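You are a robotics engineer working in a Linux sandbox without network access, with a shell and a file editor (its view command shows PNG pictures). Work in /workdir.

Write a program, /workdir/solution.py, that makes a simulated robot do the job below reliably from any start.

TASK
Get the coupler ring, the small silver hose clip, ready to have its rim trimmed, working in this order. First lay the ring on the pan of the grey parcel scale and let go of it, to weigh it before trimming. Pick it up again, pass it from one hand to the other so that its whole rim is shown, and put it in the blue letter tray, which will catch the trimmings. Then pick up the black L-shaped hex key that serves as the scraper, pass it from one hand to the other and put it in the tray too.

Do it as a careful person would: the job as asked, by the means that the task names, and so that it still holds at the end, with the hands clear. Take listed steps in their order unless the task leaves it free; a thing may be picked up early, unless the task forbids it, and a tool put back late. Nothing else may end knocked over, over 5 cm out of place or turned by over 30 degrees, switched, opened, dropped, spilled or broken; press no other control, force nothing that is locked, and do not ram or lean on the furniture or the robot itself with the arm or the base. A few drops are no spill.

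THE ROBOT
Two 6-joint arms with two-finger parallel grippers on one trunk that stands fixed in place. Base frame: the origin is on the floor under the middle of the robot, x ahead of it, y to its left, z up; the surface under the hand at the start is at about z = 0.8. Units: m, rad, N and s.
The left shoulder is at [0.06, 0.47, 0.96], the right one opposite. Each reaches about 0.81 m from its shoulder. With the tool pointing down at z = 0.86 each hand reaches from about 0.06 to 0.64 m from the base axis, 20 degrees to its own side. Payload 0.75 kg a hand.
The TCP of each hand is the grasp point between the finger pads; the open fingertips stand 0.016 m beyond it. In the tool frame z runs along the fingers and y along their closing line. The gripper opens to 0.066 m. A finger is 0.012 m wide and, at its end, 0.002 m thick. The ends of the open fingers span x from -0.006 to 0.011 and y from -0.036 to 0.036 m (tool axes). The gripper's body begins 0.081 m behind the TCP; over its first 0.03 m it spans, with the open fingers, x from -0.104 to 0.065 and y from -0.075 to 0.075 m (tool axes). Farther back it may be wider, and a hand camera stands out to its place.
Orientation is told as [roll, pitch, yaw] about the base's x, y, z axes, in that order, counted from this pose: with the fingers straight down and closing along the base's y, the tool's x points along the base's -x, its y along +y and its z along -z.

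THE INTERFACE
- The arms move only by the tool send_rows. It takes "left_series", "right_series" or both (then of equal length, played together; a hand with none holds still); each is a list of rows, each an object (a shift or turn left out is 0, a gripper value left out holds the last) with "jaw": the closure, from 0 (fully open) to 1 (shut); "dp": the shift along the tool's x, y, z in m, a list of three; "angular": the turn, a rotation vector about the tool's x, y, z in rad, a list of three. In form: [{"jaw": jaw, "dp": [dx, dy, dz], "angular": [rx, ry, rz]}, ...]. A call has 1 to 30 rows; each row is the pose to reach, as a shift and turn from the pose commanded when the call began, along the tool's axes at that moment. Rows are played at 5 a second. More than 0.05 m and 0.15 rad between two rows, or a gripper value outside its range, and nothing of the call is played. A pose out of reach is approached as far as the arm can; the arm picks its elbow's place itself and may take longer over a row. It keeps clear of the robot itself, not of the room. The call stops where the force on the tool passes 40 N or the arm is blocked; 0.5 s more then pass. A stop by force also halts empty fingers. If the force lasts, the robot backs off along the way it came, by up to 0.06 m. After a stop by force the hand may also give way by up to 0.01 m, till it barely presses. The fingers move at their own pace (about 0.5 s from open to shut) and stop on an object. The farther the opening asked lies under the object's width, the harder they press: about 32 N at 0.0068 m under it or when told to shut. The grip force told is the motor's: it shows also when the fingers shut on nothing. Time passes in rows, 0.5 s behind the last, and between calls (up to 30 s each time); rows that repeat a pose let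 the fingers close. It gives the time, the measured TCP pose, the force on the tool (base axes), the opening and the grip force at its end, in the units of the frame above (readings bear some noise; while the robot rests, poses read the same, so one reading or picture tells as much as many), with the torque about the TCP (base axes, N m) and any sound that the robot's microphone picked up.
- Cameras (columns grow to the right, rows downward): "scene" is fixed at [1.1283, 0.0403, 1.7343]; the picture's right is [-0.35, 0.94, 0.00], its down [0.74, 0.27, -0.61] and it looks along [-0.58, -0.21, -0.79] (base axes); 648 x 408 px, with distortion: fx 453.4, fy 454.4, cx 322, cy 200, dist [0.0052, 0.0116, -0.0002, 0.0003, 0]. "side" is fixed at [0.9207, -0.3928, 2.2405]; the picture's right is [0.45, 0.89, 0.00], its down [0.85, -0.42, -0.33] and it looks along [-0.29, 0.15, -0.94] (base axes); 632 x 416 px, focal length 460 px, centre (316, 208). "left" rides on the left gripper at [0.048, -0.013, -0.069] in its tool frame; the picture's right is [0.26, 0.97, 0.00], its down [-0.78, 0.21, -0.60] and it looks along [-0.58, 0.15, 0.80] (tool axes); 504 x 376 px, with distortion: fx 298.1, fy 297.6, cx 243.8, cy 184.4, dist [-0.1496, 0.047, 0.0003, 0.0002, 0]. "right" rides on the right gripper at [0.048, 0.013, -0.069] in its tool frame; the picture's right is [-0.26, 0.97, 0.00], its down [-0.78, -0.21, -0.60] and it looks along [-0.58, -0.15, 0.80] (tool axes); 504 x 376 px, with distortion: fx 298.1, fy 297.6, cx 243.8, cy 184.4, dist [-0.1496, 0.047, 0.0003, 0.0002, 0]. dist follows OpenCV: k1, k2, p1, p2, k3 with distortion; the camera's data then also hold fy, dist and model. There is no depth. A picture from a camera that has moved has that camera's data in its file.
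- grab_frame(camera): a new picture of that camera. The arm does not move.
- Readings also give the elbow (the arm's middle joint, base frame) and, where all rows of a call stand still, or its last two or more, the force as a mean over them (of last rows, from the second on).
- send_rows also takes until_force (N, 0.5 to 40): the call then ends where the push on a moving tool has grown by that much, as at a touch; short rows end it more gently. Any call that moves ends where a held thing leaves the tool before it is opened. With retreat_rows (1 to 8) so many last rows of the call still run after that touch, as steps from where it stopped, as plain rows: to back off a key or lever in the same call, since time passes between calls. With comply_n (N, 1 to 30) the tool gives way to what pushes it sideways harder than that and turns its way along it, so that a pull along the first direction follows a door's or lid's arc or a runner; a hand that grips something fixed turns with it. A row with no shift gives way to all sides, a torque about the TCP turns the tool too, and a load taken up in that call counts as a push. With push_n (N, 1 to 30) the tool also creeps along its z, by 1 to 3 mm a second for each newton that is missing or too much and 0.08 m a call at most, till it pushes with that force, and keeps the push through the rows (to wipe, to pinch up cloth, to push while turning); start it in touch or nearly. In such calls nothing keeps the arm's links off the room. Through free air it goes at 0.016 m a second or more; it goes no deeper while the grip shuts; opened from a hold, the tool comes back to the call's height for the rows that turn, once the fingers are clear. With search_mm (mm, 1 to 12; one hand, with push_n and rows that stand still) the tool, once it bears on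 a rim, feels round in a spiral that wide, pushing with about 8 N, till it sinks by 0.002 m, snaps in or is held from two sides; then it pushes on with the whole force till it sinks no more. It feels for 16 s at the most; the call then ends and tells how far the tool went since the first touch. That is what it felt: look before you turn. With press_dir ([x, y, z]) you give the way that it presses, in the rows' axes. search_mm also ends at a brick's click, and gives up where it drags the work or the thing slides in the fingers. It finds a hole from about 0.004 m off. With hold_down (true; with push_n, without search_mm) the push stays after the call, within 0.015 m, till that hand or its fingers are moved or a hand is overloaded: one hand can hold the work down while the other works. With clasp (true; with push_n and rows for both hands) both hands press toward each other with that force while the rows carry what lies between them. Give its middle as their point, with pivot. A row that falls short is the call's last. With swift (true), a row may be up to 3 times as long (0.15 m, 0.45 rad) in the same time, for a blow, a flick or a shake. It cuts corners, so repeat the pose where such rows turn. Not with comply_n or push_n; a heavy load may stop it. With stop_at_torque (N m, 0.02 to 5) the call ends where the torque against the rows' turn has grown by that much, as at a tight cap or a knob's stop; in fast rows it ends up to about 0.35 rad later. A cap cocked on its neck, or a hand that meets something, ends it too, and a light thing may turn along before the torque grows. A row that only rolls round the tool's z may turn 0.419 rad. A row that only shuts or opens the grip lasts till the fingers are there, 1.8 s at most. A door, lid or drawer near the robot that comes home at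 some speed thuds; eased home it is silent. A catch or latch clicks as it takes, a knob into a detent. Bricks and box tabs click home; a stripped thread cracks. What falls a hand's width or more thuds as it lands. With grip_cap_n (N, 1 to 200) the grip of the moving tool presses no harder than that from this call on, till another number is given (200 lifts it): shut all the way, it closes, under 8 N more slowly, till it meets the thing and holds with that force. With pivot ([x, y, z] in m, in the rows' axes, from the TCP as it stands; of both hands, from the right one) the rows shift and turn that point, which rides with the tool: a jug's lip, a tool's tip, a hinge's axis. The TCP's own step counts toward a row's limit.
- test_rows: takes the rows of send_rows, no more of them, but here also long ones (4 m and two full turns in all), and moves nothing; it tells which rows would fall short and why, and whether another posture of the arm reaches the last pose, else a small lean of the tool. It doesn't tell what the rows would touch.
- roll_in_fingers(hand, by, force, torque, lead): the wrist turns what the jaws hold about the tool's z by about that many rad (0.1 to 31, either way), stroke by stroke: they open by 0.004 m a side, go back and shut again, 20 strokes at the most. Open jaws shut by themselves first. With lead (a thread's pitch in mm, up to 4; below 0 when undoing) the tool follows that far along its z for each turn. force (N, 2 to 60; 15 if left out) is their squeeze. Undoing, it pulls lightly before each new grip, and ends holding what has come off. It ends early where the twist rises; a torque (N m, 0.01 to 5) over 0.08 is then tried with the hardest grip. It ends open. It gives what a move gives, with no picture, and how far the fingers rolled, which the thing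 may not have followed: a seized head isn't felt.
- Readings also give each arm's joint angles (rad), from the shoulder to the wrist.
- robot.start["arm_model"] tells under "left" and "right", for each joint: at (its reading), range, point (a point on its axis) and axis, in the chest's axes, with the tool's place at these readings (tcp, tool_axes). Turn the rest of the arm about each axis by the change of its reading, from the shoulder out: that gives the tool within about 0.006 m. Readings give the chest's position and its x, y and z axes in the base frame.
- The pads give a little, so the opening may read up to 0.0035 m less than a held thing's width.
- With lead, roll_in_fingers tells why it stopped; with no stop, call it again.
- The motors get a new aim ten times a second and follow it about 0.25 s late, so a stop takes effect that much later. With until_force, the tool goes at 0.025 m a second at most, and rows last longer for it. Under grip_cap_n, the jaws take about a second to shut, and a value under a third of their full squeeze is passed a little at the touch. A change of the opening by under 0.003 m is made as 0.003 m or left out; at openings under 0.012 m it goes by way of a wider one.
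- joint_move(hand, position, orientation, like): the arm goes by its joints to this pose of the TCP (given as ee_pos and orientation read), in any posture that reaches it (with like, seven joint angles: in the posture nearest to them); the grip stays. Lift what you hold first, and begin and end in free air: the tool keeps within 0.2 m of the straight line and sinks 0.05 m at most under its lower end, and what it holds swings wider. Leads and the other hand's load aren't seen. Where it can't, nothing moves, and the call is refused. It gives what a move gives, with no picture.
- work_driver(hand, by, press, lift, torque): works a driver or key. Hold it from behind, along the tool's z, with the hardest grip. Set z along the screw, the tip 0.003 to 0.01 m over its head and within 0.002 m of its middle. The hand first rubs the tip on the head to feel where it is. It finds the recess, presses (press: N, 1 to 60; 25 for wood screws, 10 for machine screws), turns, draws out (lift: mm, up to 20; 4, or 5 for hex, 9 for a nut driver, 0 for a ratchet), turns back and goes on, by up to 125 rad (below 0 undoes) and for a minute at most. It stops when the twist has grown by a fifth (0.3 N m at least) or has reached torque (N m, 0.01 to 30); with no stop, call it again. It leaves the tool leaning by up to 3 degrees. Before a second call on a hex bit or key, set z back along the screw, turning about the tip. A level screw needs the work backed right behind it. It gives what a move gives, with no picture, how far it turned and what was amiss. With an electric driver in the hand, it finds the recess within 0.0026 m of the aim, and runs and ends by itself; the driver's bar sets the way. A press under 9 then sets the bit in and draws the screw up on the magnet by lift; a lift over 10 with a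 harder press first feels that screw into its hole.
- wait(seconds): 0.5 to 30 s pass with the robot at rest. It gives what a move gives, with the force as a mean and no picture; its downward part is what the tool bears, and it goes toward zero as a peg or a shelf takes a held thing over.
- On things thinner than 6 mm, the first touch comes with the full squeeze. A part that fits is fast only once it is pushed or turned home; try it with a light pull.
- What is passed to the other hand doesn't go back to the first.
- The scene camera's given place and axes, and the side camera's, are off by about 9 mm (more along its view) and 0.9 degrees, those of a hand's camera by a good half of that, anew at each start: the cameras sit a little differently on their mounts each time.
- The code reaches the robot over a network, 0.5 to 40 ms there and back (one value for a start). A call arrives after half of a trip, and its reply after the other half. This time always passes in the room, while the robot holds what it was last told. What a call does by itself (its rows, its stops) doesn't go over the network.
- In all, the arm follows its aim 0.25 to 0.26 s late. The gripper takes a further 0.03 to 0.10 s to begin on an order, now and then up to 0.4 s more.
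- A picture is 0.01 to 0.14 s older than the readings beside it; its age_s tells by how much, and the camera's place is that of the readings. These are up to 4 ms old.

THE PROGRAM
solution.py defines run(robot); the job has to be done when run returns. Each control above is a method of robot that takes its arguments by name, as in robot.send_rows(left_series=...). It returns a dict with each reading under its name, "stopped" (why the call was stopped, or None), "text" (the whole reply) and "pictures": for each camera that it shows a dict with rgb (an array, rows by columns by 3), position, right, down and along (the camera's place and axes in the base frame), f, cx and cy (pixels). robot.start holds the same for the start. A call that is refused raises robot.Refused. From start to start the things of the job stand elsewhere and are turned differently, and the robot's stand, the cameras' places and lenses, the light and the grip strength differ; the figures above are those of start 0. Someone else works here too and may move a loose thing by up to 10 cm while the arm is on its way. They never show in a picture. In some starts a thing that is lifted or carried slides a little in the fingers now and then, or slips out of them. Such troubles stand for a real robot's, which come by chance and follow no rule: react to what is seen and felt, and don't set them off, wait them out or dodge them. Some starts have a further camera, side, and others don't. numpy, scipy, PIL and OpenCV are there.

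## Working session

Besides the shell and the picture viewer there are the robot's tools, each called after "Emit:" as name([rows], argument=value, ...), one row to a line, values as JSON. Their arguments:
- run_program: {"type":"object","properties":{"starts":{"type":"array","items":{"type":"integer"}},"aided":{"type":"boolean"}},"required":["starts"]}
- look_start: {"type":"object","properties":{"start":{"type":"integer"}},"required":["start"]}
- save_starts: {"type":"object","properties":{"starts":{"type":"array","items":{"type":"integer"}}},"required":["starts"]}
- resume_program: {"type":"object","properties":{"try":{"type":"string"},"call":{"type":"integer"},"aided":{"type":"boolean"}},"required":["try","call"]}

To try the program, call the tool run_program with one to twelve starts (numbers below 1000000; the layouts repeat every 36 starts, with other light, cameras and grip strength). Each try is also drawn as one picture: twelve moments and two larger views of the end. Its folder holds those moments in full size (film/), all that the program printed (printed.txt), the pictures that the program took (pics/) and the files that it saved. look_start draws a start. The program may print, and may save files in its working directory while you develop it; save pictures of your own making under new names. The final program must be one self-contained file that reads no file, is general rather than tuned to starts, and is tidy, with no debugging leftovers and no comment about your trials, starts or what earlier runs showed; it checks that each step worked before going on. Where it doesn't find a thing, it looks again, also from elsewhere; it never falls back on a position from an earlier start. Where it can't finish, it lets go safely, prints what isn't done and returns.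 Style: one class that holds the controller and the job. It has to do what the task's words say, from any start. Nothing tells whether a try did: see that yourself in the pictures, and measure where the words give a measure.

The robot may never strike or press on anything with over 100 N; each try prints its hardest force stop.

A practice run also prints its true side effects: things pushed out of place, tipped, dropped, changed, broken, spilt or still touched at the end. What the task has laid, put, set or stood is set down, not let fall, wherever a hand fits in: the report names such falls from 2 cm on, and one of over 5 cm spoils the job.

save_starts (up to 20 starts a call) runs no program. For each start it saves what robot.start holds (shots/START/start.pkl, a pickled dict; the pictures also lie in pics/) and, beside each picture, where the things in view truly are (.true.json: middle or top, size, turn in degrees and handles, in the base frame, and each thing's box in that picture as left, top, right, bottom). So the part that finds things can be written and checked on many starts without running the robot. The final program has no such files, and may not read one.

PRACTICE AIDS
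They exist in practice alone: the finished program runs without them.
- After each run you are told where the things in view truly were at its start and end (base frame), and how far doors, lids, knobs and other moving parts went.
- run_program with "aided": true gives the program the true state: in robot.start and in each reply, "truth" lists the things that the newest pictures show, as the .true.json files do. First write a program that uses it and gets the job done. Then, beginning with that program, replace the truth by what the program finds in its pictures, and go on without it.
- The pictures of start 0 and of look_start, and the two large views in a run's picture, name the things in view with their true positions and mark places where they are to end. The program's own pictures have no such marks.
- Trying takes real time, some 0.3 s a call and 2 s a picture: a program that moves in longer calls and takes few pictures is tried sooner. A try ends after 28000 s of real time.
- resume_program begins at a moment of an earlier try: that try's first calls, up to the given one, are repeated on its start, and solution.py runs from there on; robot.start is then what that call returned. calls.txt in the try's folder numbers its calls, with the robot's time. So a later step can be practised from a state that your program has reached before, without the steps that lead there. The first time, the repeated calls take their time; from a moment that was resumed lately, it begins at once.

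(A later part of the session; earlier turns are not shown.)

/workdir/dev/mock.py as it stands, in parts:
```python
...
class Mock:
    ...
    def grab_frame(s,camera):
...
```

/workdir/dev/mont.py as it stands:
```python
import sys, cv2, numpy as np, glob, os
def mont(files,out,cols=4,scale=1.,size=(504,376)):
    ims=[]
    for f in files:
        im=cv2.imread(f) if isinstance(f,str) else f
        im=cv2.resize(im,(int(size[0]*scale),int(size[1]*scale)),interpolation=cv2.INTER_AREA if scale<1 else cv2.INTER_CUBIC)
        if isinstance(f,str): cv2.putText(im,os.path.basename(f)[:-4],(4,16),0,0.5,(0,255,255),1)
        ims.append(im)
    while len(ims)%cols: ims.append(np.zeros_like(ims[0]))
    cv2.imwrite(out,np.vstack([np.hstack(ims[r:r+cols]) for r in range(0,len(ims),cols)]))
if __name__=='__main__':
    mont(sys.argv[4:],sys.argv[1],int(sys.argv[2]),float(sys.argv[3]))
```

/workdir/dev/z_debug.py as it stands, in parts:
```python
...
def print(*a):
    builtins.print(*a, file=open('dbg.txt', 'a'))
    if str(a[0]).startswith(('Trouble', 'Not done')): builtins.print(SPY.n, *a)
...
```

```bash
cd /workdir && sed -n '303,336p;712,845p' src/e_job.py; cat src/d_grips.py | sed -n 1,110p
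```

```text
    def best_plan(self, hand, thing, poses, costs, floors, opening, load=np.zeros((0, 3))):
        """The cheapest tool pose over surfaces at these heights, with the arm's strain and all that is in the way."""
        costs = costs + strain(hand, poses)
        kept = np.argsort(costs)[:6000]
        poses, costs, floors = poses[kept], costs[kept], np.broadcast_to(floors, costs.shape)[kept]
        points, laid = to_base(poses, np.vstack([BODY_POINTS, finger_points(opening)])), to_base(poses, load)
        laid[..., 2] = floors[:, None]
        points = np.concatenate([points, laid], axis=1)
        gap = points[:, :len(BODY_POINTS), 2].min(1) - floors + 0.004
        for beside, top in self.obstacles(points, thing):
            gap = np.where(top > floors + 0.003, np.minimum(gap, np.maximum(beside, points[..., 2] - top).min(1)), gap)
        costs = costs + gap_cost(gap)
        order = np.argsort(costs)
        poses, costs = poses[order], costs[order]
        return SimpleNamespace(pose=poses[0], cost=costs[0], tilt=np.arcsin(-poses[0, 2, 0]), poses=poses, costs=costs)

    def plan_grip(self, hand, thing, for_passing=False, tilt=0.0, like=None):
        """The best grip on a lying thing; like is a tool pose to keep near.

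        Grips that have missed the thing cost more, and so does a hand that has come for it in vain.
        """
        lying = self.lying(thing, thing.pose)
        poses, costs = ring_grips(lying) if thing is self.ring else key_grips(lying, for_passing)
        costs = costs + excess(tilt + np.arcsin(poses[:, 2, 0]), 0.1) * (tilt > 0)
        costs += 0.4 * TOO_COSTLY * min(thing.sought_by.count(hand), 3)
        for missed in (lying @ grip for grip in thing.missed):
            same_way = np.abs(poses[:, :3, 1] @ missed[:3, 1]) > 0.9
            costs += 0.4 * TOO_COSTLY * same_way * (level_distance(poses[:, :3, 3], missed[:3, 3]) < 0.015)
        if like is not None:
            costs += np.minimum(15 * angle_between(poses, like), 5) + 50 * level_distance(poses[:, :3, 3], like[:3, 3])
        plan = self.best_plan(hand, thing, poses, costs, lying[2, 3] - thing.height / 2, thing.opening)
        plan.pose = shifted(plan.pose, to_base(thing.pose, thing.pivot) - to_base(lying, thing.pivot))
        return plan

    def read(self, reply):
        for hand in HANDS:
            rotation = Rotation.from_euler("xyz", reply[f"{hand}_orientation"]).as_matrix() @ FINGERS_DOWN
            self.tool[hand] = pose_of(reply[f"{hand}_ee_pos"], rotation)
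            self.opening[hand] = reply[f"{hand}_gripper_width"]
            self.upward_force[hand] = reply[f"{hand}_wrist_force"][2]

    def take_aim(self, hand):
        """Sets the commanded pose to the measured one, so that rows start from a known pose."""
        aim = self.tool[hand]
        angles = Rotation.from_matrix(aim[:3, :3] @ FINGERS_DOWN).as_euler("xyz")
        self.aim[hand] = aim
        self.read(self.robot.joint_move(hand=hand, position=aim[:3, 3].tolist(), orientation=angles.tolist()))

    def play(self, hand, aims, **row_extras):
        """Sends tool aims as rows, and tells whether all were played in full."""
        for first in range(0, len(aims), 20):
            steps = np.linalg.inv(self.aim[hand]) @ np.array(aims[first:first + 20])
            rows = [dict(dp=step[:3, 3].tolist(), angular=rotation_vector(step[:3, :3]).tolist(), **row_extras)
                    for step in steps]
            reply = self.robot.send_rows(**{f"{hand}_series": rows})
            self.read(reply)
            self.aim[hand] = self.aim[hand] @ steps[-1]
            cut_short = reply["stopped"] or "out of reach" in reply["text"]
            if cut_short:
                self.take_aim(hand)
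            for holder in HANDS:
                self.check_hold(holder)
            if cut_short:
                return False
        return True

    def set_opening(self, hand, opening):
        if opening and abs(opening - self.opening[hand]) < 0.002:
            return True
        return self.play(hand, [self.aim[hand]], jaw=float(1 - opening / FULL_OPENING))

    def drive(self, hand, goal):
        """One move to the goal, with each joint's aim leading it by the lag that it showed last."""
        path, lag = self.clear_path(hand, goal), self.lag[hand]
        rising, moving = path[-1] > path[-12], np.ptp(path, axis=0) > 0.002
        lead = np.where(np.gradient(path, axis=0) > 0, lag[0], lag[1])
        lead[-6:] = np.where(rising, lag[0], lag[1])
        aims = rows_along(self.aim[hand], [pose_for(hand, joints) for joints in
                                           np.minimum(path + np.where(moving, lead, lag.mean(0)), JOINT_TOPS)])
        played = self.play(hand, aims + aims[-1:])
        if played and stretch_of(hand, self.tool[hand]) < 0.595:
            joints = joints_for(hand, self.tool[hand])
            went = joints - path[0]
            one_way = np.ptp(path, axis=0) < np.abs(path[-1] - path[0]) + 0.001
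            rose = np.where(one_way & (np.abs(went) > 0.002), went > 0, rising)
            telling = moving & (one_way | (np.abs(path[-1] - path[-12]) > 0.005))
            lag += 0.7 * (joints_for(hand, self.aim[hand]) - joints - lag) * (telling & [rose, ~rose])
            lag[:] = np.clip(lag, JOINT_LAG - LAG_SPREAD, JOINT_LAG + LAG_SPREAD)
        return played

    def move(self, hand, goal, tolerance):
        """Goes to the goal, or as near as the arm reaches, over all that is in the way."""
        goal, tries = pulled_in(hand, goal), 4
        while tries > 0:
            tool = self.tool[hand]
            if distance(tool, goal) < tolerance and angle_between(tool, goal) < 0.015 + 5 * tolerance:
                return
            stopped = not self.drive(hand, goal) and distance(self.tool[hand], goal) > tolerance + 0.01
            # In an arm that is nearly straight, the joints' friction alone reads as a great force.
            if stopped and stretch_of(hand, self.tool[hand]) < 0.57:
                raise RuntimeError(f"the {hand} arm was stopped on its way")
            tries -= 0.4 if stopped and distance(tool, self.tool[hand]) > 0.006 else 1

    def clear_path(self, hand, goal):
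        """The joint path to a goal, arched where the hand would pass close over something."""
        path = joint_path(hand, self.tool[hand], goal)
        if distance(self.tool[hand], goal) < 0.08 and angle_between(self.tool[hand], goal) < 0.35:
            return path
        poses = np.array([pose_for(hand, joints) for joints in path])
        load = [to_base(self.in_hand[hand], self.held[hand].body)] if self.held[hand] else []
        points = to_base(poses, np.vstack([BODY_POINTS, finger_points(self.opening[hand])] + load))
        short = TABLE_Z + 0.03 - points[..., 2].min(1)
        for beside, top in self.obstacles(points, None):
            short = np.maximum(short, np.where(beside < 0.03, top + 0.025 - points[..., 2], -1).max(1))
        arch = np.sin(np.linspace(0, np.pi, len(path)))
        lift = np.clip((short / np.maximum(arch, 0.3))[6:-6].max(), 0, 0.08)
        arched = [pulled_in(hand, shifted(pose, lift * up * UP)) for pose, up in zip(poses, arch)]
        return joints_for(hand, np.array(arched)) if lift else path

    def touch_down(self, hand, goal, start, ease):
        """Lowers the hand from a height over the goal till it no longer follows its aim, and eases off."""
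        self.drive(hand, pulled_in(hand, shifted(goal, start * UP)))
        joints = joints_for(hand, self.aim[hand])
        joints[1] = joints_for(hand, self.tool[hand])[1] + min(self.lag[hand][1, 1], 0.01)
        aim, pressed, free_force = pose_for(hand, joints), 0.0, np.inf
        while True:
            tool = self.tool[hand]
            if tool[2, 3] < goal[2, 3] - 0.025:
                raise RuntimeError(f"the {hand} hand found no surface")
            gain = 0.6 if pressed < 0.003 else 0.0
            aside = (pulled_in(hand, shifted(goal, (tool - goal)[2, 3] * UP)) - tool)[:3, 3]
            righting = turn(*gain * rotation_vector(goal[:3, :3] @ tool[:3, :3].T))
            aim = pose_of(aim[:3, 3] + gain * aside - DOWN_STEP * UP, righting @ aim[:3, :3])
            aim = pulled_in(hand, aim, MAX_STRETCH + 0.002)
            if not self.play(hand, rows_along(self.aim[hand], [aim])):
                aim = self.aim[hand]
            sunk = tool[2, 3] - self.tool[hand][2, 3]
            if sunk > 0.6 * DOWN_STEP and sunk > pressed / 2:
                pressed, free_force = 0.0, self.upward_force[hand]
                continue
            pressed += DOWN_STEP - sunk
            enough = 0.009 if self.tool[hand][2, 3] < goal[2, 3] + 0.008 else 0.02
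            firm = min(free_force + 7, 22) if pressed > 0.005 else 25
            if pressed > enough or (pressed > 0.003 and self.upward_force[hand] > firm):
                break
        self.play(hand, [shifted(self.aim[hand], (pressed + ease) * UP)])

    def withdraw(self, hand):
        """Draws the hand away from what it worked at: up from the table, or back from the other hand."""
        tool = self.tool[hand]
        if tool[2, 2] > -0.55:
            self.move(hand, tool @ pose_of([0, 0, -0.07]), 0.02)
        elif tool[2, 3] < LOW_Z:
            self.move(hand, pulled_in(hand, pose_of([*tool[:2, 3], CARRY_Z], tool[:3, :3]), EASY_STRETCH), 0.015)

    def parking_pose(self, hand):
        return pose_of([0.25, SIDE[hand] * 0.44, 1.03], tool_rotation(-SIDE[hand] * 0.2))

    def park(self, hand):
        if self.tool[hand][2, 3] < LOW_Z:
            self.withdraw(hand)
        self.move(hand, self.parking_pose(hand), 0.04)

    def make_room(self, hand):
        self.park(OTHER[hand])


def run(robot):

# ---------------------------------------------------------------- things and grips

def loose_thing(**traits):
    """The ring or the key: how it looks, how it is held, and what has become of it so far.

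    A sight of it is sure, faint or nothing by its quality; a closer fit has to be borne out by the picture.
    Lying, it takes up what is within its girth of its core.
    """
    return SimpleNamespace(pose=pose_of(FAR_AWAY), receiver=None, laid=False, roll=0.0, searches=0,
                           doubted=[], sought_by=[], missed=[], meetings=[], **traits)


def standing_box(**traits):
    """The scale or the tray, with its pose as the scene camera and as each hand has measured it."""
    return SimpleNamespace(pose=pose_of(FAR_AWAY), in_scene=None, surveys={}, **traits)


def describe_things():
    """The ring, the key, the scale and the tray; they count as far away till they have been seen."""
    ring = loose_thing(
        name="ring", outline=ring_outline, edges=SHARP_EDGE, finders=(ring_candidates, tumbled_ring_candidates),
        sure=0.39, faint=0.18, borne_out=0.38, tilts=(0.07, 0.07, 0.1), turns=[0.0], pitches=[0.0],
        middle=np.zeros(3), pivot=np.zeros(3), height=RING_HEIGHT, widths=(0.036, 0.053), opening=FULL_OPENING,
        core=np.array([[0, 0, 0], [0.009, 0.004, 0]]), girth=0.023,
        body=np.vstack([RING_RIMS[::2], [[0, 0, 0], [0.028, 0.014, 0], [0.028, -0.008, 0]]]))
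    key = loose_thing(
        name="key", outline=key_outline, edges=DARK_INSIDE, finders=(key_candidates,),
        sure=0.42, faint=0.11, borne_out=0.43, tilts=(0.06, 0.02, 0.1), turns=span(0.1, 0.05), pitches=[0, -0.09, 0.09],
        middle=np.array([0.055, 0.008, 0]), pivot=np.array([KEY_GIVER_AT, 0, 0]), height=KEY_THICK,
        widths=(0.001, 0.009), opening=0.024, core=key_axis(), girth=0.003,
        body=np.vstack([key_axis(0.008)[first::2] + (first - 0.5) * KEY_THICK * UP for first in (0, 1)]))
    scale = standing_box(name="scale", outline=scale_outline, edges=ANY_EDGE, image=scale_image, size=SCALE_SIZE,
                         middle=pose_of(PAN_MIDDLE), inner=PAN_HALF, floor=SCALE_SIZE[2])
    tray = standing_box(name="tray", outline=tray_outline, edges=DARK_INSIDE, image=not_blue, size=TRAY_SIZE,
                        middle=np.eye(4), inner=TRAY_INNER_HALF, floor=TRAY_FLOOR)
    return ring, key, scale, tray


def middle_of(thing):
    return to_base(thing.pose, thing.middle)


def turned_about_middle(thing, **angles):
    return pose_of(thing.middle, turn(**angles)) @ pose_of(-thing.middle)


def gap_cost(gap):
    return excess(0.025 - gap, 0.008) + excess(0.006 - gap, 0.0015)


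def standing_grip(point, height, rotation):
    """The tool pose with its pads about a point at this height over a surface, and its tips on that surface."""
    slope = np.abs(rotation[2])
    depth = max((height - (PAD_X[1] - PAD_X[0]) / 2 * slope[0]) / slope[2], 0.0)
    return pose_of(point - rotation @ [PAD_MIDDLE, 0, TIP_Z - depth], rotation)


def housing_angle(ring, closing):
    return np.degrees(np.arccos(np.clip(np.abs(closing @ ring[:3, 0]), 0, 1)))


def ring_grips(ring):
    """Grips across the ring with their costs; the best leave the housing just clear, so a second hand fits too."""
    grips, costs = [], []
    for heading, tilt in product(full_turn(8), np.radians(np.arange(-25, 55, 5))):
        grips.append(standing_grip(ring[:3, 3], RING_HEIGHT / 2, tool_rotation(heading, tilt)))
        costs.append(np.interp(housing_angle(ring, grips[-1][:3, 1]), [0, 15, 45, 58, 64, 90], [4, 6, 6, 0, 0, 1.5])
                     + (tilt / 0.35) ** 2 + 0.3 * (tilt < 0))
    return np.array(grips), np.array(costs)


def key_grips(key, for_passing):
    """Grips on the key with their costs; for passing, only those at its straight end.

    The hand leans little to the side, or its upper finger would pass over the key.
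    """
    places = [([KEY_GIVER_AT, 0, 0], 0)]
    if not for_passing:
        places += [([x, 0, 0], 0) for x in (0.035, 0.055, 0.072)] + [([KEY_LONG, 0.023, 0], 1)]
    grips, costs = [], []
    for (point, axis), back, tilt, lean in product(places, (0, np.pi), span(0.44, 0.088), span(0.087, 0.087)):
        rotation = tool_rotation(yaw_of(key[:3, axis]) + back, tilt, lean)
        grips.append(standing_grip(to_base(key, point), KEY_THICK / 2, rotation))
        # A key that points back at the giver would hang before that hand, black on black.
        drawback = excess(-key[:3, 0] @ rotation[:, 2] - 0.08, 0.025) if for_passing else 20 * abs(point[0] - 0.055)
        costs.append((tilt / 0.25) ** 2 + (lean / 0.12) ** 2 + 2.5 * (back > 0) + drawback)
    return np.array(grips), np.array(costs)


def taking_grips(thing):
    """The receiving hand's grips in the thing's frame, square to its plane and from either side of it."""
    if thing.name == "key":
        return [pose_of([KEY_RECEIVER_AT, 0, 0], turn(z=np.pi) @ turn(x=flip)) for flip in (0, np.pi)]
    return [twist(z=roll) @ twist(x=flip) for roll in full_turn(4) for flip in (0, np.pi)]


def pitched_grip(thing, taking, pitch):
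    """The receiving tool's pose in the thing's frame for one of the taking grips, pitched about its closing line."""
    on_housing = thing.name == "ring" and housing_angle(np.eye(4), taking[:3, 1]) < 30
    depth = 0.0065 if thing.name == "ring" else 0.0085
    return pose_of([0.003 * on_housing, 0, 0]) @ taking @ twist(y=-pitch) @ pose_of([-PAD_MIDDLE, 0, depth - TIP_Z])
```

```bash
cd /workdir && cat build.sh; ls src dev; wc -l solution.py; cat src/z_dev.py 2>/dev/null | head -120
```

```text
#!/bin/bash
cd /workdir
cat src/a_geometry.py src/a_kinematics.py src/b_vision.py src/c_finders.py src/d_grips.py src/e_job.py > solution.py
[ "$1" = dev ] && cat dev/z_debug.py >> solution.py
python3 -c "import ast;ast.parse(open('/workdir/solution.py').read())"; wc -l solution.py
dev:
fing.pkl
fing.py
fing2.pkl
fing2.py
lag.py
lib.py
mock.py
mont.py
mounts.pkl
names.py
ov.py
p1.py
p2.py
p3.py
pbase.py
sub.py
t_around.py
t_both.py
t_box.py
t_boxes.py
t_calls.py
t_close.py
t_crop.py
t_depth.py
t_find.py
t_first.py
t_geo.py
t_grasps.py
t_house.py
t_lag.py
t_meet.py
t_mount.py
t_mount2.py
t_pan.py
t_pitch.py
t_plan.py
t_quarter.py
t_quarter2.py
t_ring.py
t_ring2.py
t_ring3.py
t_roll.py
t_sc.py
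t_scl.py
t_scl2.py
t_scl3.py
t_show.py
t_sight.py
t_soft.py
t_soft2.py
t_surv.py
t_survey.py
t_tray.py
t_truth.py
t_weigh.py
verify.py
verify_mont.py
z_debug.py

src:
a_geometry.py
a_kinematics.py
b_vision.py
c_finders.py
d_grips.py
e_job.py
1687 solution.py
```

```bash
cd /workdir && cat dev/z_debug.py | cut -c1-220 | head -90; ./build.sh dev
```

```text
# ======== dev only ========
import pickle, time, os
np.set_printoptions(precision=4, suppress=True, linewidth=200)
LOG = []; VIEWS = []
import builtins
def print(*a):
    builtins.print(*a, file=open('dbg.txt', 'a'))
    if str(a[0]).startswith(('Trouble', 'Not done')): builtins.print(SPY.n, *a)
class Spy:
    def __init__(s, r): s.r = r; s.start = r.start; s.Refused = r.Refused; s.n = 0; s.truth = r.start.get('truth'); s.clock = 0
    def __getattr__(s, name):
        def f(**kw):
            r = getattr(s.r, name)(**kw); s.n += 1
            s.truth = r.get('truth', s.truth); s.clock = r.get('clock', s.clock)
            t = r['text']
            if r.get('stopped') or (name != 'grab_frame' and not t.startswith('clock')) or 'heard' in t:
                print('   !! call', s.n, name, r.get('stopped'), '|', t[:t.find('clock:')][:250].replace('\n', ' '), [l for l in t.split('\n') if 'heard' in l])
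            LOG.append((s.n, name, kw, {k: v for k, v in r.items() if k not in ('pictures', 'text')}))
            return r
        return f
def _draw(v, pose, ol, text):
    im = np.ascontiguousarray(np.uint8(v.rgb[..., ::-1])); im[v.free == 0] = im[v.free == 0] // 2 + np.uint8([30, 0, 30])
    for p in outline_pixels(v, pose, ol)[1]:
        if np.abs(p).max() < 3000: cv2.circle(im, tuple(np.int32(np.round(p))), 1, (0, 255, 0), -1)
    cv2.line(im, *[tuple(np.int32(np.clip(q, -3000, 3000))) for q in project(v, to_base(pose, [[0, 0, 0], [.012, 0, 0]]))], (0, 0, 255), 1)
    cv2.putText(im, text, (4, 368), 0, .55, (0, 255, 255), 2); cv2.imwrite('ov_%03d.jpg' % SPY.n, im)
def _rec(kind, view, what, fit, **kw):
    VIEWS.append(dict(cam=dict(focal=view.focal, centre=view.centre, dist=view.dist), n=SPY.n, kind=kind, what=what.name, pose=view.pose, rgb=np.uint8(view.rgb), free=view.free > 0, fit=fit.pose, support=fit.support, too
_refit, _find_box = refit, find_box
def refit(view, thing, guesses, slack, tilts, image=None):
    import sys
    fit = _refit(view, thing, guesses, slack, tilts, image); expected = guesses[0]
    d = (to_base(fit.pose, thing.pivot) - to_base(expected, thing.pivot)) * 1e3
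    P = housing_turn(view, fit.pose, .02) if thing.name == 'ring' else fit.pose
    print('  [%d] %s %s sup %.2f shown %.2f moved %s rot %s hturn %.0f' % (SPY.n, sys._getframe(1).f_code.co_name, thing.name, fit.support, fit.shown, d.round(1), np.degrees(rotation_vector(expected[:3, :3].T @ fit.pose[
    _draw(view, P, thing.outline, '%d %.2f' % (SPY.n, fit.support)); _rec('refit', view, thing, fit, expected=expected, guesses=guesses, slack=slack, tilts=tilts)
    return fit
def find_box(view, box, *a):
    fit = _find_box(view, box, *a)
    print('  [%d] box %s sup %.2f shown %.2f at %s tilt %.1f' % (SPY.n, box.name, fit.support, fit.shown, fit.pose[:3, 3].round(3), np.degrees(np.arccos(fit.pose[2, 2]))))
    _draw(view, fit.pose, box.outline, '%d %.2f' % (SPY.n, fit.support)); _rec('box', view, box, fit, args=a)
    return fit
def _wrap(name, after=None):
    f = getattr(RingAndKeyJob, name)
    def g(self, *a, **k):
        if not after: print('[%d] t%.0f %s %s' % (SPY.n, SPY.clock, name, ' '.join(getattr(x, 'name', x) for x in a if isinstance(x, str) or hasattr(x, 'name'))))
        r = f(self, *a, **k)
        if after: after(self, r, *a)
        return r
    setattr(RingAndKeyJob, name, g)
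for _n in ('pick_up', 'hand_over', 'put', 'set_aside', 'find', 'survey', 'recover', 'tip_over'): _wrap(_n)
def _sight(self, fit, view, thing, spot):
    print('  [%d] sight %s q %.2f sup %.2f shown %.2f at %s off %s' % (SPY.n, thing.name, fit.quality, fit.support, fit.shown, to_base(fit.pose, thing.middle).round(3), ((to_base(fit.pose, thing.middle) - spot) * 1e3).ro
    _draw(view, fit.pose, thing.outline, '%d q%.2f' % (SPY.n, fit.quality)); _rec('sight', view, thing, fit, spot=spot)
_wrap('sight', _sight)
def _touch(self, r, hand, goal, *a):
    print('  [%d] touched, off goal mm %s tilt %.0f' % (SPY.n, ((self.tool[hand] - goal)[:3, 3] * 1e3).round(1), np.degrees(np.arccos(min(1, -goal[2, 2])))))
_wrap('touch_down', _touch)
_wrap('grasp', lambda self, r, hand, thing, ih: print('  [%d] grasp w %.4f in hand %s' % (SPY.n, self.opening[hand], (ih[:3, 3] * 1e3).round(1))))
_wrap('survey', lambda self, r, hand, box: print('    box now', box.pose[:2, 3].round(3)))
def _pp(self, plan, hand, thing, *a):
    if self.held[hand] is thing and len(a) > 1: print('  place cost %.1f tilt %.0f at %s' % (plan.cost, np.degrees(plan.tilt), plan.pose[:3, 3].round(3)))
_wrap('plan_place', _pp)
_mv = RingAndKeyJob.move
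def _move(self, hand, goal, tol):
    n = SPY.n; _mv(self, hand, goal, tol); e = distance(self.tool[hand], pulled_in(hand, goal))
    if e > tol: print('    (move took %d calls, left %.1f mm of %.1f)' % (SPY.n - n, e * 1e3, tol * 1e3))
RingAndKeyJob.move = _move
def run(robot):
    global SPY, JOB
    SPY = Spy(robot); JOB = RingAndKeyJob(SPY); t = time.process_time()
    try: JOB.run()
    finally:
        print('calls', SPY.n, 'cpu', round(time.process_time() - t), 'lag', {h: (JOB.lag[h] * 1e3).round(0).tolist() for h in HANDS})
        pickle.dump(LOG, open('log.pkl', 'wb')); pickle.dump(VIEWS, open('views.pkl', 'wb'))
1764 solution.py
```

Emit:
run_program(starts=[1081], aided=true)

```text
start 1081: the program ran to its end; ended at 352 s after 203 calls; force stops 0; side effects: none; picture: runs/040_start1081/film.png
truly, at the start (base frame, m): hose clip middle [0.221, 0.081, 0.806], turned 101.0 degrees; parcel scale pan top [0.343, -0.118, 0.818], turned -90.0 degrees; rack letter tray top [0.612, -0.061, 0.804], turned 13.0 degrees; hex key middle [0.352, 0.107, 0.802], turned -96.0 degrees; parcel scale middle [0.325, -0.118, 0.809], turned -90.0 degrees; parcel scale tare button middle [0.239, -0.173, 0.819], slid to -0.0 (shut 0.0, open 0.002); letter tray middle [0.612, -0.061, 0.832], turned 13.0 degrees
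truly, at the end (base frame, m): hose clip middle [0.538, 0.045, 0.809], turned 45.0 degrees; parcel scale pan top [0.343, -0.118, 0.818], turned -90.0 degrees; rack letter tray top [0.616, -0.06, 0.804], turned 14.0 degrees; hex key middle [0.596, -0.151, 0.806], turned 89.0 degrees; parcel scale tare button middle [0.239, -0.173, 0.819], slid to -0.0 (shut 0.0, open 0.002); parcel scale middle [0.325, -0.118, 0.809], turned -90.0 degrees
truly, parts that move: parcel scale tare button slides from 0 (shut) to 2 (open) mm: -0 at the start, -0 to -0 on the way, -0 at the end
62 Trouble in passing the ring and putting it in the tray: the ring is no longer where it was
```

```bash
cd /workdir && cat > solution.py <<'EOF'
import numpy as np
def run(robot):
    s = robot.start
    print({k: s[k] for k in ('left_ee_pos', 'left_orientation', 'left_gripper_width', 'left_grasp_force', 'left_wrist_force')})
    print(s['text'][:300])
    r = robot.grab_frame(camera='left')
    print([t for t in r.get('truth', []) if 'clip' in str(t)])
    robot.grab_frame(camera='side')
EOF
```

```text
(no output)
```

Emit:
resume_program(try="039_start1081", call=74, aided=true)

```text
start 1081: the program ran to its end; ended at 122 s after 2 calls; force stops 0; side effects: scale is still touched; hose clip is still touched; picture: runs/041_start1081/film.png
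truly, at the start (base frame, m): hose clip middle [0.221, 0.081, 0.806], turned 101.0 degrees; parcel scale pan top [0.343, -0.118, 0.818], turned -90.0 degrees; rack letter tray top [0.612, -0.061, 0.804], turned 13.0 degrees; hex key middle [0.352, 0.107, 0.802], turned -96.0 degrees; parcel scale middle [0.325, -0.118, 0.809], turned -90.0 degrees; parcel scale tare button middle [0.239, -0.173, 0.819], slid to -0.0 (shut 0.0, open 0.002); letter tray middle [0.612, -0.061, 0.832], turned 13.0 degrees
truly, at the end (base frame, m): hose clip middle [0.338, -0.108, 0.824], turned -137.0 degrees; parcel scale pan top [0.343, -0.118, 0.818], turned -90.0 degrees; rack letter tray top [0.612, -0.061, 0.804], turned 13.0 degrees; hex key middle [0.352, 0.107, 0.802], turned -96.0 degrees; parcel scale middle [0.325, -0.118, 0.809], turned -90.0 degrees; parcel scale tare button middle [0.239, -0.173, 0.819], slid to -0.0 (shut 0.0, open 0.002); letter tray middle [0.612, -0.061, 0.832], turned 13.0 degrees
truly, parts that move: parcel scale tare button slides from 0 (shut) to 2 (open) mm: -0 at the start, -0 to -0 on the way, -0 at the end
{'left_ee_pos': [0.3367, -0.1192, 0.8435], 'left_orientation': [-0.003, -0.362, -1.255], 'left_gripper_width': 0.0403, 'left_grasp_force': 22.8, 'left_wrist_force': [9.0, -19.5, 6.6]}
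clock: 122.4
left_ee_pos: [0.3367, -0.1192, 0.8435]
left_orientation: [-0.003, -0.362, -1.255]
left_wrist_force: [9.0, -19.5, 6.6]
left_mean force: [6.31, -13.93, 5.47]
left_ft_torque: [0.27, 0.25, -0.01]
left_gripper_width: 0.0403
left_grasp_force: 22.8
left_joint angles: [1.117, 0.995, 0.0, 0.719,
[{'name': 'hose clip', 'centre': [0.338, -0.108, 0.824], 'size': [0.042, 0.049, 0.012], 'yaw': -137.0, 'tilt': 0, 'foot_top_z': [0.818, 0.83]}]
```

```bash
cd /workdir && ls runs/041_start1081/pics; python3 dev/mont.py v/a.png 2 1.3 runs/041_start1081/pics/*left.png runs/039_start1081/pics/206_left.png
```

```text
092_left.json
092_left.png
093_side.json
093_side.png
```

View /workdir/v/a.png

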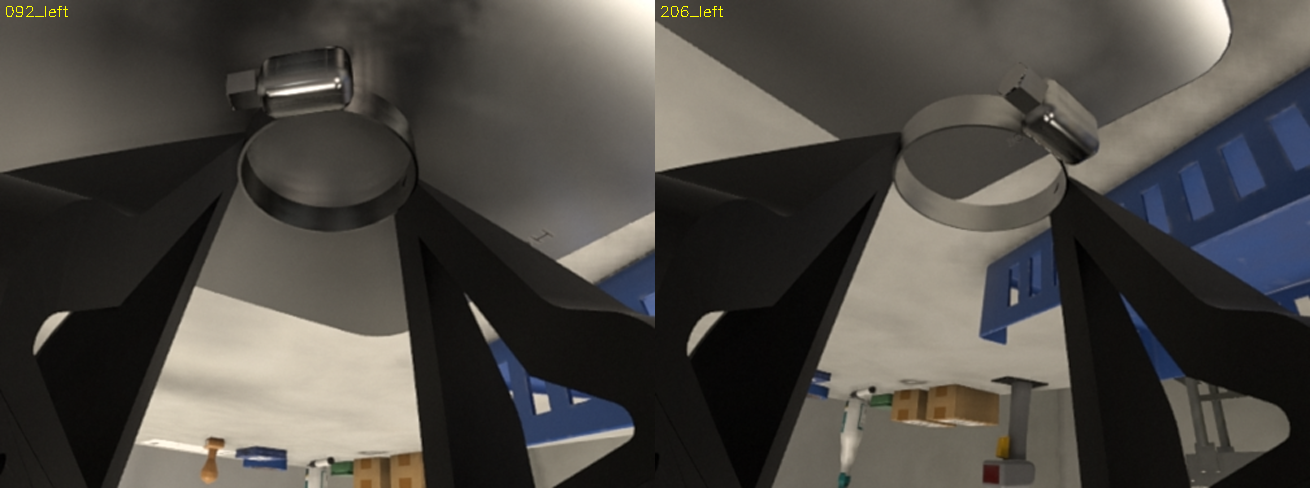

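Emit:
resume_program(try="039_start1081", call=75, aided=true)

```text
start 1081: the program ran to its end; ended at 124 s after 2 calls; force stops 0; side effects: hose clip is still touched; picture: runs/042_start1081/film.png
truly, at the start (base frame, m): hose clip middle [0.221, 0.081, 0.806], turned 101.0 degrees; parcel scale pan top [0.343, -0.118, 0.818], turned -90.0 degrees; rack letter tray top [0.612, -0.061, 0.804], turned 13.0 degrees; hex key middle [0.352, 0.107, 0.802], turned -96.0 degrees; parcel scale middle [0.325, -0.118, 0.809], turned -90.0 degrees; parcel scale tare button middle [0.239, -0.173, 0.819], slid to -0.0 (shut 0.0, open 0.002); letter tray middle [0.612, -0.061, 0.832], turned 13.0 degrees
truly, at the end (base frame, m): hose clip middle [0.337, -0.102, 0.852], turned -140.0 degrees; parcel scale pan top [0.343, -0.118, 0.818], turned -90.0 degrees; rack letter tray top [0.612, -0.061, 0.804], turned 13.0 degrees; hex key middle [0.352, 0.107, 0.802], turned -96.0 degrees; parcel scale middle [0.325, -0.118, 0.809], turned -90.0 degrees; parcel scale tare button middle [0.239, -0.173, 0.819], slid to -0.0 (shut 0.0, open 0.002); letter tray middle [0.612, -0.061, 0.832], turned 13.0 degrees
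truly, parts that move: parcel scale tare button slides from 0 (shut) to 2 (open) mm: -0 at the start, -0 to -0 on the way, -0 at the end
{'left_ee_pos': [0.3353, -0.1138, 0.8712], 'left_orientation': [0.002, -0.323, -1.26], 'left_gripper_width': 0.0396, 'left_grasp_force': 21.6, 'left_wrist_force': [-1.1, 3.2, -7.2]}
clock: 124.1
left_ee_pos: [0.3353, -0.1138, 0.8712]
left_orientation: [0.002, -0.323, -1.26]
left_wrist_force: [-1.1, 3.2, -7.2]
left_ft_torque: [-0.34, -0.04, -0.01]
left_gripper_width: 0.0396
left_grasp_force: 21.6
left_joint angles: [1.117, 0.984, 0.0, 0.637, 0.047, 1.199, -0.154]
left_elbow: [0.
[{'name': 'hose clip', 'centre': [0.337, -0.102, 0.852], 'size': [0.042, 0.049, 0.012], 'yaw': -140.0, 'tilt': 2, 'foot_top_z': [0.845, 0.86]}]
```

```bash
cd /workdir && ./build.sh && md5sum solution.py /tmp/solution_038.py
```

```text
1687 solution.py
e00feb24ae35d558d56ee58cde74b83d  solution.py
e00feb24ae35d558d56ee58cde74b83d  /tmp/solution_038.py
```

Emit:
run_program(starts=[1082,1085,1088,1091,1094,1097,1100,1103,1106,1109,1112,1115])

```text
start 1082: the program ran to its end; ended at 433 s after 257 calls; force stops 5, the hardest at 40 N; side effects: none; picture: runs/043_start1082/film.png
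truly, at the start (base frame, m): hose clip middle [0.297, 0.11, 0.806], turned -118.0 degrees; parcel scale pan top [0.343, -0.254, 0.818], turned -90.0 degrees; rack letter tray top [0.748, -0.145, 0.804], turned -22.0 degrees; hex key middle [0.327, -0.105, 0.802], turned -28.0 degrees; parcel scale middle [0.325, -0.254, 0.809], turned -90.0 degrees; parcel scale tare button middle [0.239, -0.309, 0.819], slid to -0.0 (shut 0.0, open 0.002)
truly, at the end (base frame, m): hose clip middle [0.671, -0.241, 0.809], turned -58.0 degrees; parcel scale pan top [0.343, -0.254, 0.818], turned -90.0 degrees; rack letter tray top [0.748, -0.145, 0.804], turned -22.0 degrees; hex key middle [0.654, -0.196, 0.806], turned 70.0 degrees; parcel scale tare button middle [0.239, -0.309, 0.819], slid to -0.0 (shut 0.0, open 0.002); parcel scale middle [0.325, -0.254, 0.809], turned -90.0 degrees
truly, parts that move: parcel scale tare button slides from 0 (shut) to 2 (open) mm: -0 at the start, -0 to -0 on the way, -0 at the end; station stop button slides from 0 (shut) to 4 (open) mm: -0 at the start, -0 to -0 on the way, -0 at the end; station start button slides from 0 (shut) to 4 (open) mm: -0 at the start, -0 to -0 on the way, -0 at the end; station emergency stop slides from 0 (shut) to 7 (open) mm: 0 at the start, 0 to 0 on the way, 0 at the end; direction switch turns from 0 (shut) to 90 (open) degrees: 0 at the start, 0 to 0 on the way, 0 at the end; main switch turns from 0 (shut) to 90 (open) degrees: 90 at the start, 90 to 90 on the way, 90 at the end
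Done: getting ready
Done: weighing the ring
Done: passing the ring and putting it in the tray
Trouble in passing the key and putting it in the tray: the key is no longer where it was
Trouble in passing the key and putting it in the tray: the left hand can't get at the key
Done: passing the key and putting it in the tray
Done: checking the tray

start 1085: the program ran to its end; ended at 342 s after 194 calls; force stops 0; side effects: none; picture: runs/043_start1085/film.png
truly, at the start (base frame, m): hose clip middle [0.223, 0.108, 0.806], turned -174.0 degrees; parcel scale pan top [0.343, -0.162, 0.818], turned -90.0 degrees; rack letter tray top [0.634, -0.011, 0.804], turned 168.0 degrees; hex key middle [0.334, 0.071, 0.802], turned 157.0 degrees; parcel scale middle [0.325, -0.162, 0.809], turned -90.0 degrees; parcel scale tare button middle [0.239, -0.217, 0.819], slid to -0.0 (shut 0.0, open 0.002); letter tray middle [0.634, -0.011, 0.832], turned 168.0 degrees
truly, at the end (base frame, m): hose clip middle [0.581, -0.115, 0.809], turned -1.0 degrees; parcel scale pan top [0.343, -0.162, 0.818], turned -90.0 degrees; rack letter tray top [0.639, -0.009, 0.804], turned 168.0 degrees; hex key middle [0.553, -0.074, 0.806], turned 81.0 degrees; parcel scale tare button middle [0.239, -0.217, 0.819], slid to -0.0 (shut 0.0, open 0.002); parcel scale middle [0.325, -0.162, 0.809], turned -90.0 degrees
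truly, parts that move: parcel scale tare button slides from 0 (shut) to 2 (open) mm: -0 at the start, -0 to -0 on the way, -0 at the end; direction switch turns from 0 (shut) to 90 (open) degrees: 0 at the start, 0 to 0 on the way, 0 at the end; station start button slides from 0 (shut) to 4 (open) mm: -0 at the start, -0 to -0 on the way, -0 at the end; main switch turns from 0 (shut) to 90 (open) degrees: 90 at the start, 90 to 90 on the way, 90 at the end; station emergency stop slides from 0 (shut) to 7 (open) mm: 0 at the start, 0 to 0 on the way, 0 at the end
Done: getting ready
Done: weighing the ring
Done: passing the ring and putting it in the tray
Done: passing the key and putting it in the tray
Done: checking the tray

start 1088: the program ran to its end; ended at 481 s after 277 calls; force stops 0; side effects: none; picture: runs/043_start1088/film.png
truly, at the start (base frame, m): hose clip middle [0.287, 0.192, 0.806], turned -86.0 degrees; parcel scale pan top [0.346, -0.17, 0.818], turned -90.0 degrees; rack letter tray top [0.699, -0.119, 0.804], turned -140.0 degrees; hex key middle [0.384, 0.008, 0.802], turned 101.0 degrees; parcel scale middle [0.328, -0.17, 0.809], turned -90.0 degrees; parcel scale tare button middle [0.242, -0.225, 0.819], slid to -0.0 (shut 0.0, open 0.002)
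truly, at the end (base frame, m): hose clip middle [0.597, -0.1, 0.809], turned -70.0 degrees; parcel scale pan top [0.346, -0.17, 0.818], turned -90.0 degrees; rack letter tray top [0.701, -0.122, 0.804], turned -139.0 degrees; hex key middle [0.594, -0.067, 0.806], turned 36.0 degrees; parcel scale tare button middle [0.242, -0.225, 0.819], slid to -0.0 (shut 0.0, open 0.002); parcel scale middle [0.328, -0.17, 0.809], turned -90.0 degrees
truly, parts that move: parcel scale tare button slides from 0 (shut) to 2 (open) mm: -0 at the start, -0 to -0 on the way, -0 at the end
Done: getting ready
Done: weighing the ring
Done: passing the ring and putting it in the tray
Trouble in passing the key and putting it in the tray: the key slipped out of the left hand
Trouble in passing the key and putting it in the tray: the right hand doesn't see the key in the other hand
Trouble in passing the key and putting it in the tray: the right hand doesn't see the key in the other hand
Done: passing the key and putting it in the tray
Done: checking the tray

start 1091: the program ran to its end; ended at 329 s after 201 calls; force stops 0; side effects: none; picture: runs/043_start1091/film.png
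truly, at the start (base frame, m): hose clip middle [0.452, 0.036, 0.806], turned -78.0 degrees; parcel scale pan top [0.343, -0.266, 0.818], turned -90.0 degrees; rack letter tray top [0.71, -0.148, 0.804], turned 102.0 degrees; hex key middle [0.235, -0.046, 0.789], turned -174.0 degrees; parcel scale middle [0.325, -0.266, 0.809], turned -90.0 degrees; parcel scale tare button middle [0.239, -0.321, 0.819], slid to -0.0 (shut 0.0, open 0.002)
truly, at the end (base frame, m): hose clip middle [0.584, -0.129, 0.809], turned 9.0 degrees; parcel scale pan top [0.343, -0.266, 0.818], turned -90.0 degrees; rack letter tray top [0.712, -0.149, 0.804], turned 103.0 degrees; hex key middle [0.641, -0.226, 0.806], turned 49.0 degrees; parcel scale tare button middle [0.239, -0.321, 0.819], slid to -0.0 (shut 0.0, open 0.002); parcel scale middle [0.325, -0.266, 0.809], turned -90.0 degrees
truly, parts that move: parcel scale tare button slides from 0 (shut) to 2 (open) mm: -0 at the start, -0 to -0 on the way, -0 at the end
Done: getting ready
Done: weighing the ring
Done: passing the ring and putting it in the tray
Done: passing the key and putting it in the tray
Done: checking the tray

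start 1094: the program ran to its end; ended at 383 s after 229 calls; force stops 1, the hardest at 40 N; side effects: none; picture: runs/043_start1094/film.png
truly, at the start (base frame, m): hose clip middle [0.261, 0.309, 0.806], turned -101.0 degrees; parcel scale pan top [0.343, 0.051, 0.818], turned -90.0 degrees; rack letter tray top [0.707, 0.154, 0.804], turned -124.0 degrees; hex key middle [0.355, 0.216, 0.802], turned -122.0 degrees; parcel scale tare button middle [0.239, -0.004, 0.819], slid to -0.0 (shut 0.0, open 0.002); parcel scale middle [0.325, 0.051, 0.809], turned -90.0 degrees
truly, at the end (base frame, m): hose clip middle [0.641, 0.209, 0.809], turned 130.0 degrees; parcel scale pan top [0.342, 0.051, 0.818], turned -90.0 degrees; rack letter tray top [0.708, 0.16, 0.804], turned -125.0 degrees; hex key middle [0.603, 0.131, 0.806], turned -26.0 degrees; rubber stamp middle [0.55, -0.659, 0.839], turned -82.0 degrees
truly, parts that move: parcel scale tare button slides from 0 (shut) to 2 (open) mm: -0 at the start, -0 to -0 on the way, -0 at the end; direction switch turns from 0 (shut) to 90 (open) degrees: 0 at the start, 0 to 0 on the way, 0 at the end; main switch turns from 0 (shut) to 90 (open) degrees: 90 at the start, 90 to 90 on the way, 90 at the end; station start button slides from 0 (shut) to 4 (open) mm: -0 at the start, -0 to -0 on the way, -0 at the end; station stop button slides from 0 (shut) to 4 (open) mm: -0 at the start, -0 to -0 on the way, -0 at the end; station emergency stop slides from 0 (shut) to 7 (open) mm: 0 at the start, 0 to 0 on the way, 0 at the end
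Done: getting ready
Trouble in weighing the ring: the ring is no longer where it was
Done: weighing the ring
Done: passing the ring and putting it in the tray
Done: passing the key and putting it in the tray
Done: checking the tray

start 1097: the program ran to its end; ended at 444 s after 251 calls; force stops 1, the hardest at 40 N; side effects: none; picture: runs/043_start1097/film.png
truly, at the start (base frame, m): hose clip middle [0.284, 0.218, 0.806], turned -2.0 degrees; parcel scale pan top [0.353, -0.17, 0.818], turned -90.0 degrees; rack letter tray top [0.683, -0.107, 0.804], turned -151.0 degrees; hex key middle [0.412, 0.021, 0.802], turned 38.0 degrees; parcel scale middle [0.335, -0.17, 0.809], turned -90.0 degrees; parcel scale tare button middle [0.249, -0.225, 0.819], slid to -0.0 (shut 0.0, open 0.002); letter tray middle [0.683, -0.107, 0.832], turned -151.0 degrees
truly, at the end (base frame, m): hose clip middle [0.629, -0.156, 0.809], turned 76.0 degrees; parcel scale pan top [0.353, -0.17, 0.818], turned -90.0 degrees; rack letter tray top [0.686, -0.111, 0.804], turned -151.0 degrees; hex key middle [0.624, -0.114, 0.806], turned 62.0 degrees; parcel scale tare button middle [0.249, -0.225, 0.819], slid to -0.0 (shut 0.0, open 0.002); parcel scale middle [0.335, -0.17, 0.809], turned -90.0 degrees
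truly, parts that move: parcel scale tare button slides from 0 (shut) to 2 (open) mm: -0 at the start, -0 to -0 on the way, -0 at the end; station stop button slides from 0 (shut) to 4 (open) mm: -0 at the start, -0 to -0 on the way, -0 at the end
Done: getting ready
Done: weighing the ring
Trouble in passing the ring and putting it in the tray: the ring slipped out of the left hand
Done: passing the ring and putting it in the tray
Done: passing the key and putting it in the tray
Done: checking the tray

start 1100: the program ran to its end; ended at 454 s after 273 calls; force stops 5, the hardest at 40 N; side effects: none; picture: runs/043_start1100/film.png
truly, at the start (base frame, m): hose clip middle [0.443, 0.068, 0.806], turned 133.0 degrees; parcel scale pan top [0.343, -0.199, 0.818], turned -90.0 degrees; rack letter tray top [0.683, -0.154, 0.804], turned -167.0 degrees; hex key middle [0.405, -0.061, 0.802], turned 155.0 degrees; parcel scale middle [0.325, -0.199, 0.809], turned -90.0 degrees; parcel scale tare button middle [0.239, -0.254, 0.819], slid to -0.0 (shut 0.0, open 0.002)
truly, at the end (base frame, m): hose clip middle [0.623, -0.218, 0.809], turned 140.0 degrees; parcel scale pan top [0.343, -0.2, 0.818], turned -90.0 degrees; rack letter tray top [0.677, -0.153, 0.804], turned -167.0 degrees; hex key middle [0.691, -0.282, 0.806], turned 29.0 degrees; parcel scale tare button middle [0.239, -0.255, 0.819], slid to -0.0 (shut 0.0, open 0.002); parcel scale middle [0.325, -0.2, 0.809], turned -90.0 degrees
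truly, parts that move: parcel scale tare button slides from 0 (shut) to 2 (open) mm: -0 at the start, -0 to -0 on the way, -0 at the end; station stop button slides from 0 (shut) to 4 (open) mm: -0 at the start, -0 to -0 on the way, -0 at the end; direction switch turns from 0 (shut) to 90 (open) degrees: 0 at the start, 0 to 0 on the way, 0 at the end; station start button slides from 0 (shut) to 4 (open) mm: -0 at the start, -0 to -0 on the way, -0 at the end; station emergency stop slides from 0 (shut) to 7 (open) mm: 0 at the start, 0 to 0 on the way, 0 at the end
Done: getting ready
Trouble in weighing the ring: the ring is no longer where it was
Trouble in weighing the ring: the ring slipped out of the right hand
Done: weighing the ring
Done: passing the ring and putting it in the tray
Done: passing the key and putting it in the tray
Done: checking the tray

start 1103: the program ran to its end; ended at 365 s after 222 calls; force stops 0; side effects: none; picture: runs/043_start1103/film.png
truly, at the start (base frame, m): hose clip middle [0.296, 0.239, 0.806], turned 132.0 degrees; parcel scale pan top [0.393, -0.012, 0.818], turned -90.0 degrees; rack letter tray top [0.712, 0.11, 0.804], turned -158.0 degrees; hex key middle [0.447, 0.151, 0.802], turned -157.0 degrees; parcel scale tare button middle [0.289, -0.067, 0.819], slid to -0.0 (shut 0.0, open 0.002); parcel scale middle [0.375, -0.012, 0.809], turned -90.0 degrees
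truly, at the end (base frame, m): hose clip middle [0.617, 0.154, 0.809], turned -100.0 degrees; parcel scale pan top [0.393, -0.012, 0.818], turned -90.0 degrees; rack letter tray top [0.712, 0.108, 0.804], turned -157.0 degrees; hex key middle [0.642, 0.182, 0.806], turned 18.0 degrees; parcel scale tare button middle [0.289, -0.067, 0.819], slid to -0.0 (shut 0.0, open 0.002)
truly, parts that move: parcel scale tare button slides from 0 (shut) to 2 (open) mm: -0 at the start, -0 to -0 on the way, -0 at the end; direction switch turns from 0 (shut) to 90 (open) degrees: 0 at the start, 0 to 0 on the way, 0 at the end; station start button slides from 0 (shut) to 4 (open) mm: -0 at the start, -0 to -0 on the way, -0 at the end; main switch turns from 0 (shut) to 90 (open) degrees: 90 at the start, 90 to 90 on the way, 90 at the end
Done: getting ready
Done: weighing the ring
Done: passing the ring and putting it in the tray
Trouble in passing the key and putting it in the tray: the key is no longer where it was
Done: passing the key and putting it in the tray
Done: checking the tray

start 1106: the program ran to its end; ended at 345 s after 220 calls; force stops 0; side effects: none; picture: runs/043_start1106/film.png
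truly, at the start (base frame, m): hose clip middle [0.303, 0.356, 0.806], turned -122.0 degrees; parcel scale pan top [0.343, -0.014, 0.818], turned -90.0 degrees; rack letter tray top [0.7, 0.117, 0.804], turned -10.0 degrees; hex key middle [0.238, 0.173, 0.802], turned -53.0 degrees; rubber stamp middle [0.55, -0.724, 0.839], turned -82.0 degrees
truly, at the end (base frame, m): hose clip middle [0.638, 0.182, 0.809], turned 41.0 degrees; parcel scale pan top [0.343, -0.014, 0.818], turned -90.0 degrees; rack letter tray top [0.704, 0.115, 0.804], turned -10.0 degrees; hex key middle [0.653, 0.228, 0.806], turned -14.0 degrees; parcel scale tare button middle [0.239, -0.069, 0.819], slid to -0.0 (shut 0.0, open 0.002)
truly, parts that move: parcel scale tare button slides from 0 (shut) to 2 (open) mm: -0 at the start, -0 to -0 on the way, -0 at the end; main switch turns from 0 (shut) to 90 (open) degrees: 90 at the start, 90 to 90 on the way, 90 at the end
Done: getting ready
Done: weighing the ring
Done: passing the ring and putting it in the tray
Trouble in passing the key and putting it in the tray: the key slipped out of the right hand
Done: passing the key and putting it in the tray
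Done: checking the tray

start 1109: the program ran to its end; ended at 411 s after 248 calls; force stops 0; side effects: none; picture: runs/043_start1109/film.png
truly, at the start (base frame, m): hose clip middle [0.241, 0.189, 0.806], turned 109.0 degrees; parcel scale pan top [0.343, 0.002, 0.818], turned -90.0 degrees; rack letter tray top [0.729, 0.126, 0.804], turned 58.0 degrees; hex key middle [0.393, 0.286, 0.802], turned -102.0 degrees; parcel scale tare button middle [0.239, -0.053, 0.819], slid to -0.0 (shut 0.0, open 0.002); parcel scale middle [0.325, 0.002, 0.809], turned -90.0 degrees
truly, at the end (base frame, m): hose clip middle [0.63, 0.199, 0.81], turned -150.0 degrees; parcel scale pan top [0.344, 0.004, 0.818], turned -90.0 degrees; rack letter tray top [0.732, 0.133, 0.804], turned 57.0 degrees; hex key middle [0.632, 0.113, 0.806], turned -23.0 degrees; parcel scale tare button middle [0.24, -0.052, 0.819], slid to -0.0 (shut 0.0, open 0.002)
truly, parts that move: parcel scale tare button slides from 0 (shut) to 2 (open) mm: -0 at the start, -0 to -0 on the way, -0 at the end; direction switch turns from 0 (shut) to 90 (open) degrees: 0 at the start, 0 to 0 on the way, 0 at the end; station start button slides from 0 (shut) to 4 (open) mm: -0 at the start, -0 to -0 on the way, -0 at the end; station stop button slides from 0 (shut) to 4 (open) mm: -0 at the start, -0 to -0 on the way, -0 at the end; station emergency stop slides from 0 (shut) to 7 (open) mm: 0 at the start, 0 to 0 on the way, 0 at the end
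Done: getting ready
Done: weighing the ring
Trouble in passing the ring and putting it in the tray: the ring slipped out of the right hand
Done: passing the ring and putting it in the tray
Done: passing the key and putting it in the tray
Done: checking the tray

start 1112: the program ran to its end; ended at 308 s after 189 calls; force stops 0; side effects: none; picture: runs/043_start1112/film.png
truly, at the start (base frame, m): hose clip middle [0.443, 0.27, 0.806], turned 76.0 degrees; parcel scale pan top [0.343, -0.083, 0.818], turned -90.0 degrees; rack letter tray top [0.669, -0.093, 0.804], turned -94.0 degrees; hex key middle [0.262, 0.08, 0.802], turned -49.0 degrees; parcel scale tare button middle [0.239, -0.138, 0.819], slid to -0.0 (shut 0.0, open 0.002); parcel scale middle [0.325, -0.083, 0.809], turned -90.0 degrees
truly, at the end (base frame, m): hose clip middle [0.553, -0.101, 0.809], turned -56.0 degrees; parcel scale pan top [0.343, -0.083, 0.818], turned -90.0 degrees; rack letter tray top [0.666, -0.103, 0.804], turned -92.0 degrees; hex key middle [0.595, -0.175, 0.806], turned 13.0 degrees; parcel scale tare button middle [0.239, -0.138, 0.819], slid to -0.0 (shut 0.0, open 0.002); parcel scale middle [0.325, -0.083, 0.809], turned -90.0 degrees
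truly, parts that move: parcel scale tare button slides from 0 (shut) to 2 (open) mm: -0 at the start, -0 to -0 on the way, -0 at the end; station emergency stop slides from 0 (shut) to 7 (open) mm: 0 at the start, 0 to 0 on the way, 0 at the end
Done: getting ready
Done: weighing the ring
Trouble in passing the ring and putting it in the tray: the ring is no longer where it was
Done: passing the ring and putting it in the tray
Done: passing the key and putting it in the tray
Done: checking the tray

start 1115: the program ran to its end; ended at 311 s after 181 calls; force stops 0; side effects: none; picture: runs/043_start1115/film.png
truly, at the start (base frame, m): hose clip middle [0.33, 0.237, 0.806], turned 160.0 degrees; parcel scale pan top [0.36, -0.07, 0.818], turned -90.0 degrees; rack letter tray top [0.651, 0.18, 0.804], turned 83.0 degrees; hex key middle [0.307, 0.115, 0.802], turned 81.0 degrees; parcel scale middle [0.342, -0.07, 0.809], turned -90.0 degrees; parcel scale tare button middle [0.256, -0.125, 0.819], slid to -0.0 (shut 0.0, open 0.002); letter tray middle [0.651, 0.18, 0.832], turned 83.0 degrees
truly, at the end (base frame, m): hose clip middle [0.583, 0.175, 0.809], turned 21.0 degrees; parcel scale pan top [0.359, -0.071, 0.818], turned -90.0 degrees; rack letter tray top [0.653, 0.177, 0.804], turned 83.0 degrees; hex key middle [0.622, 0.225, 0.806], turned -16.0 degrees; parcel scale tare button middle [0.255, -0.126, 0.819], slid to -0.0 (shut 0.0, open 0.002); parcel scale middle [0.341, -0.071, 0.809], turned -90.0 degrees
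truly, parts that move: parcel scale tare button slides from 0 (shut) to 2 (open) mm: -0 at the start, -0 to -0 on the way, -0 at the end
Done: getting ready
Done: weighing the ring
Done: passing the ring and putting it in the tray
Done: passing the key and putting it in the tray
Done: checking the tray
```

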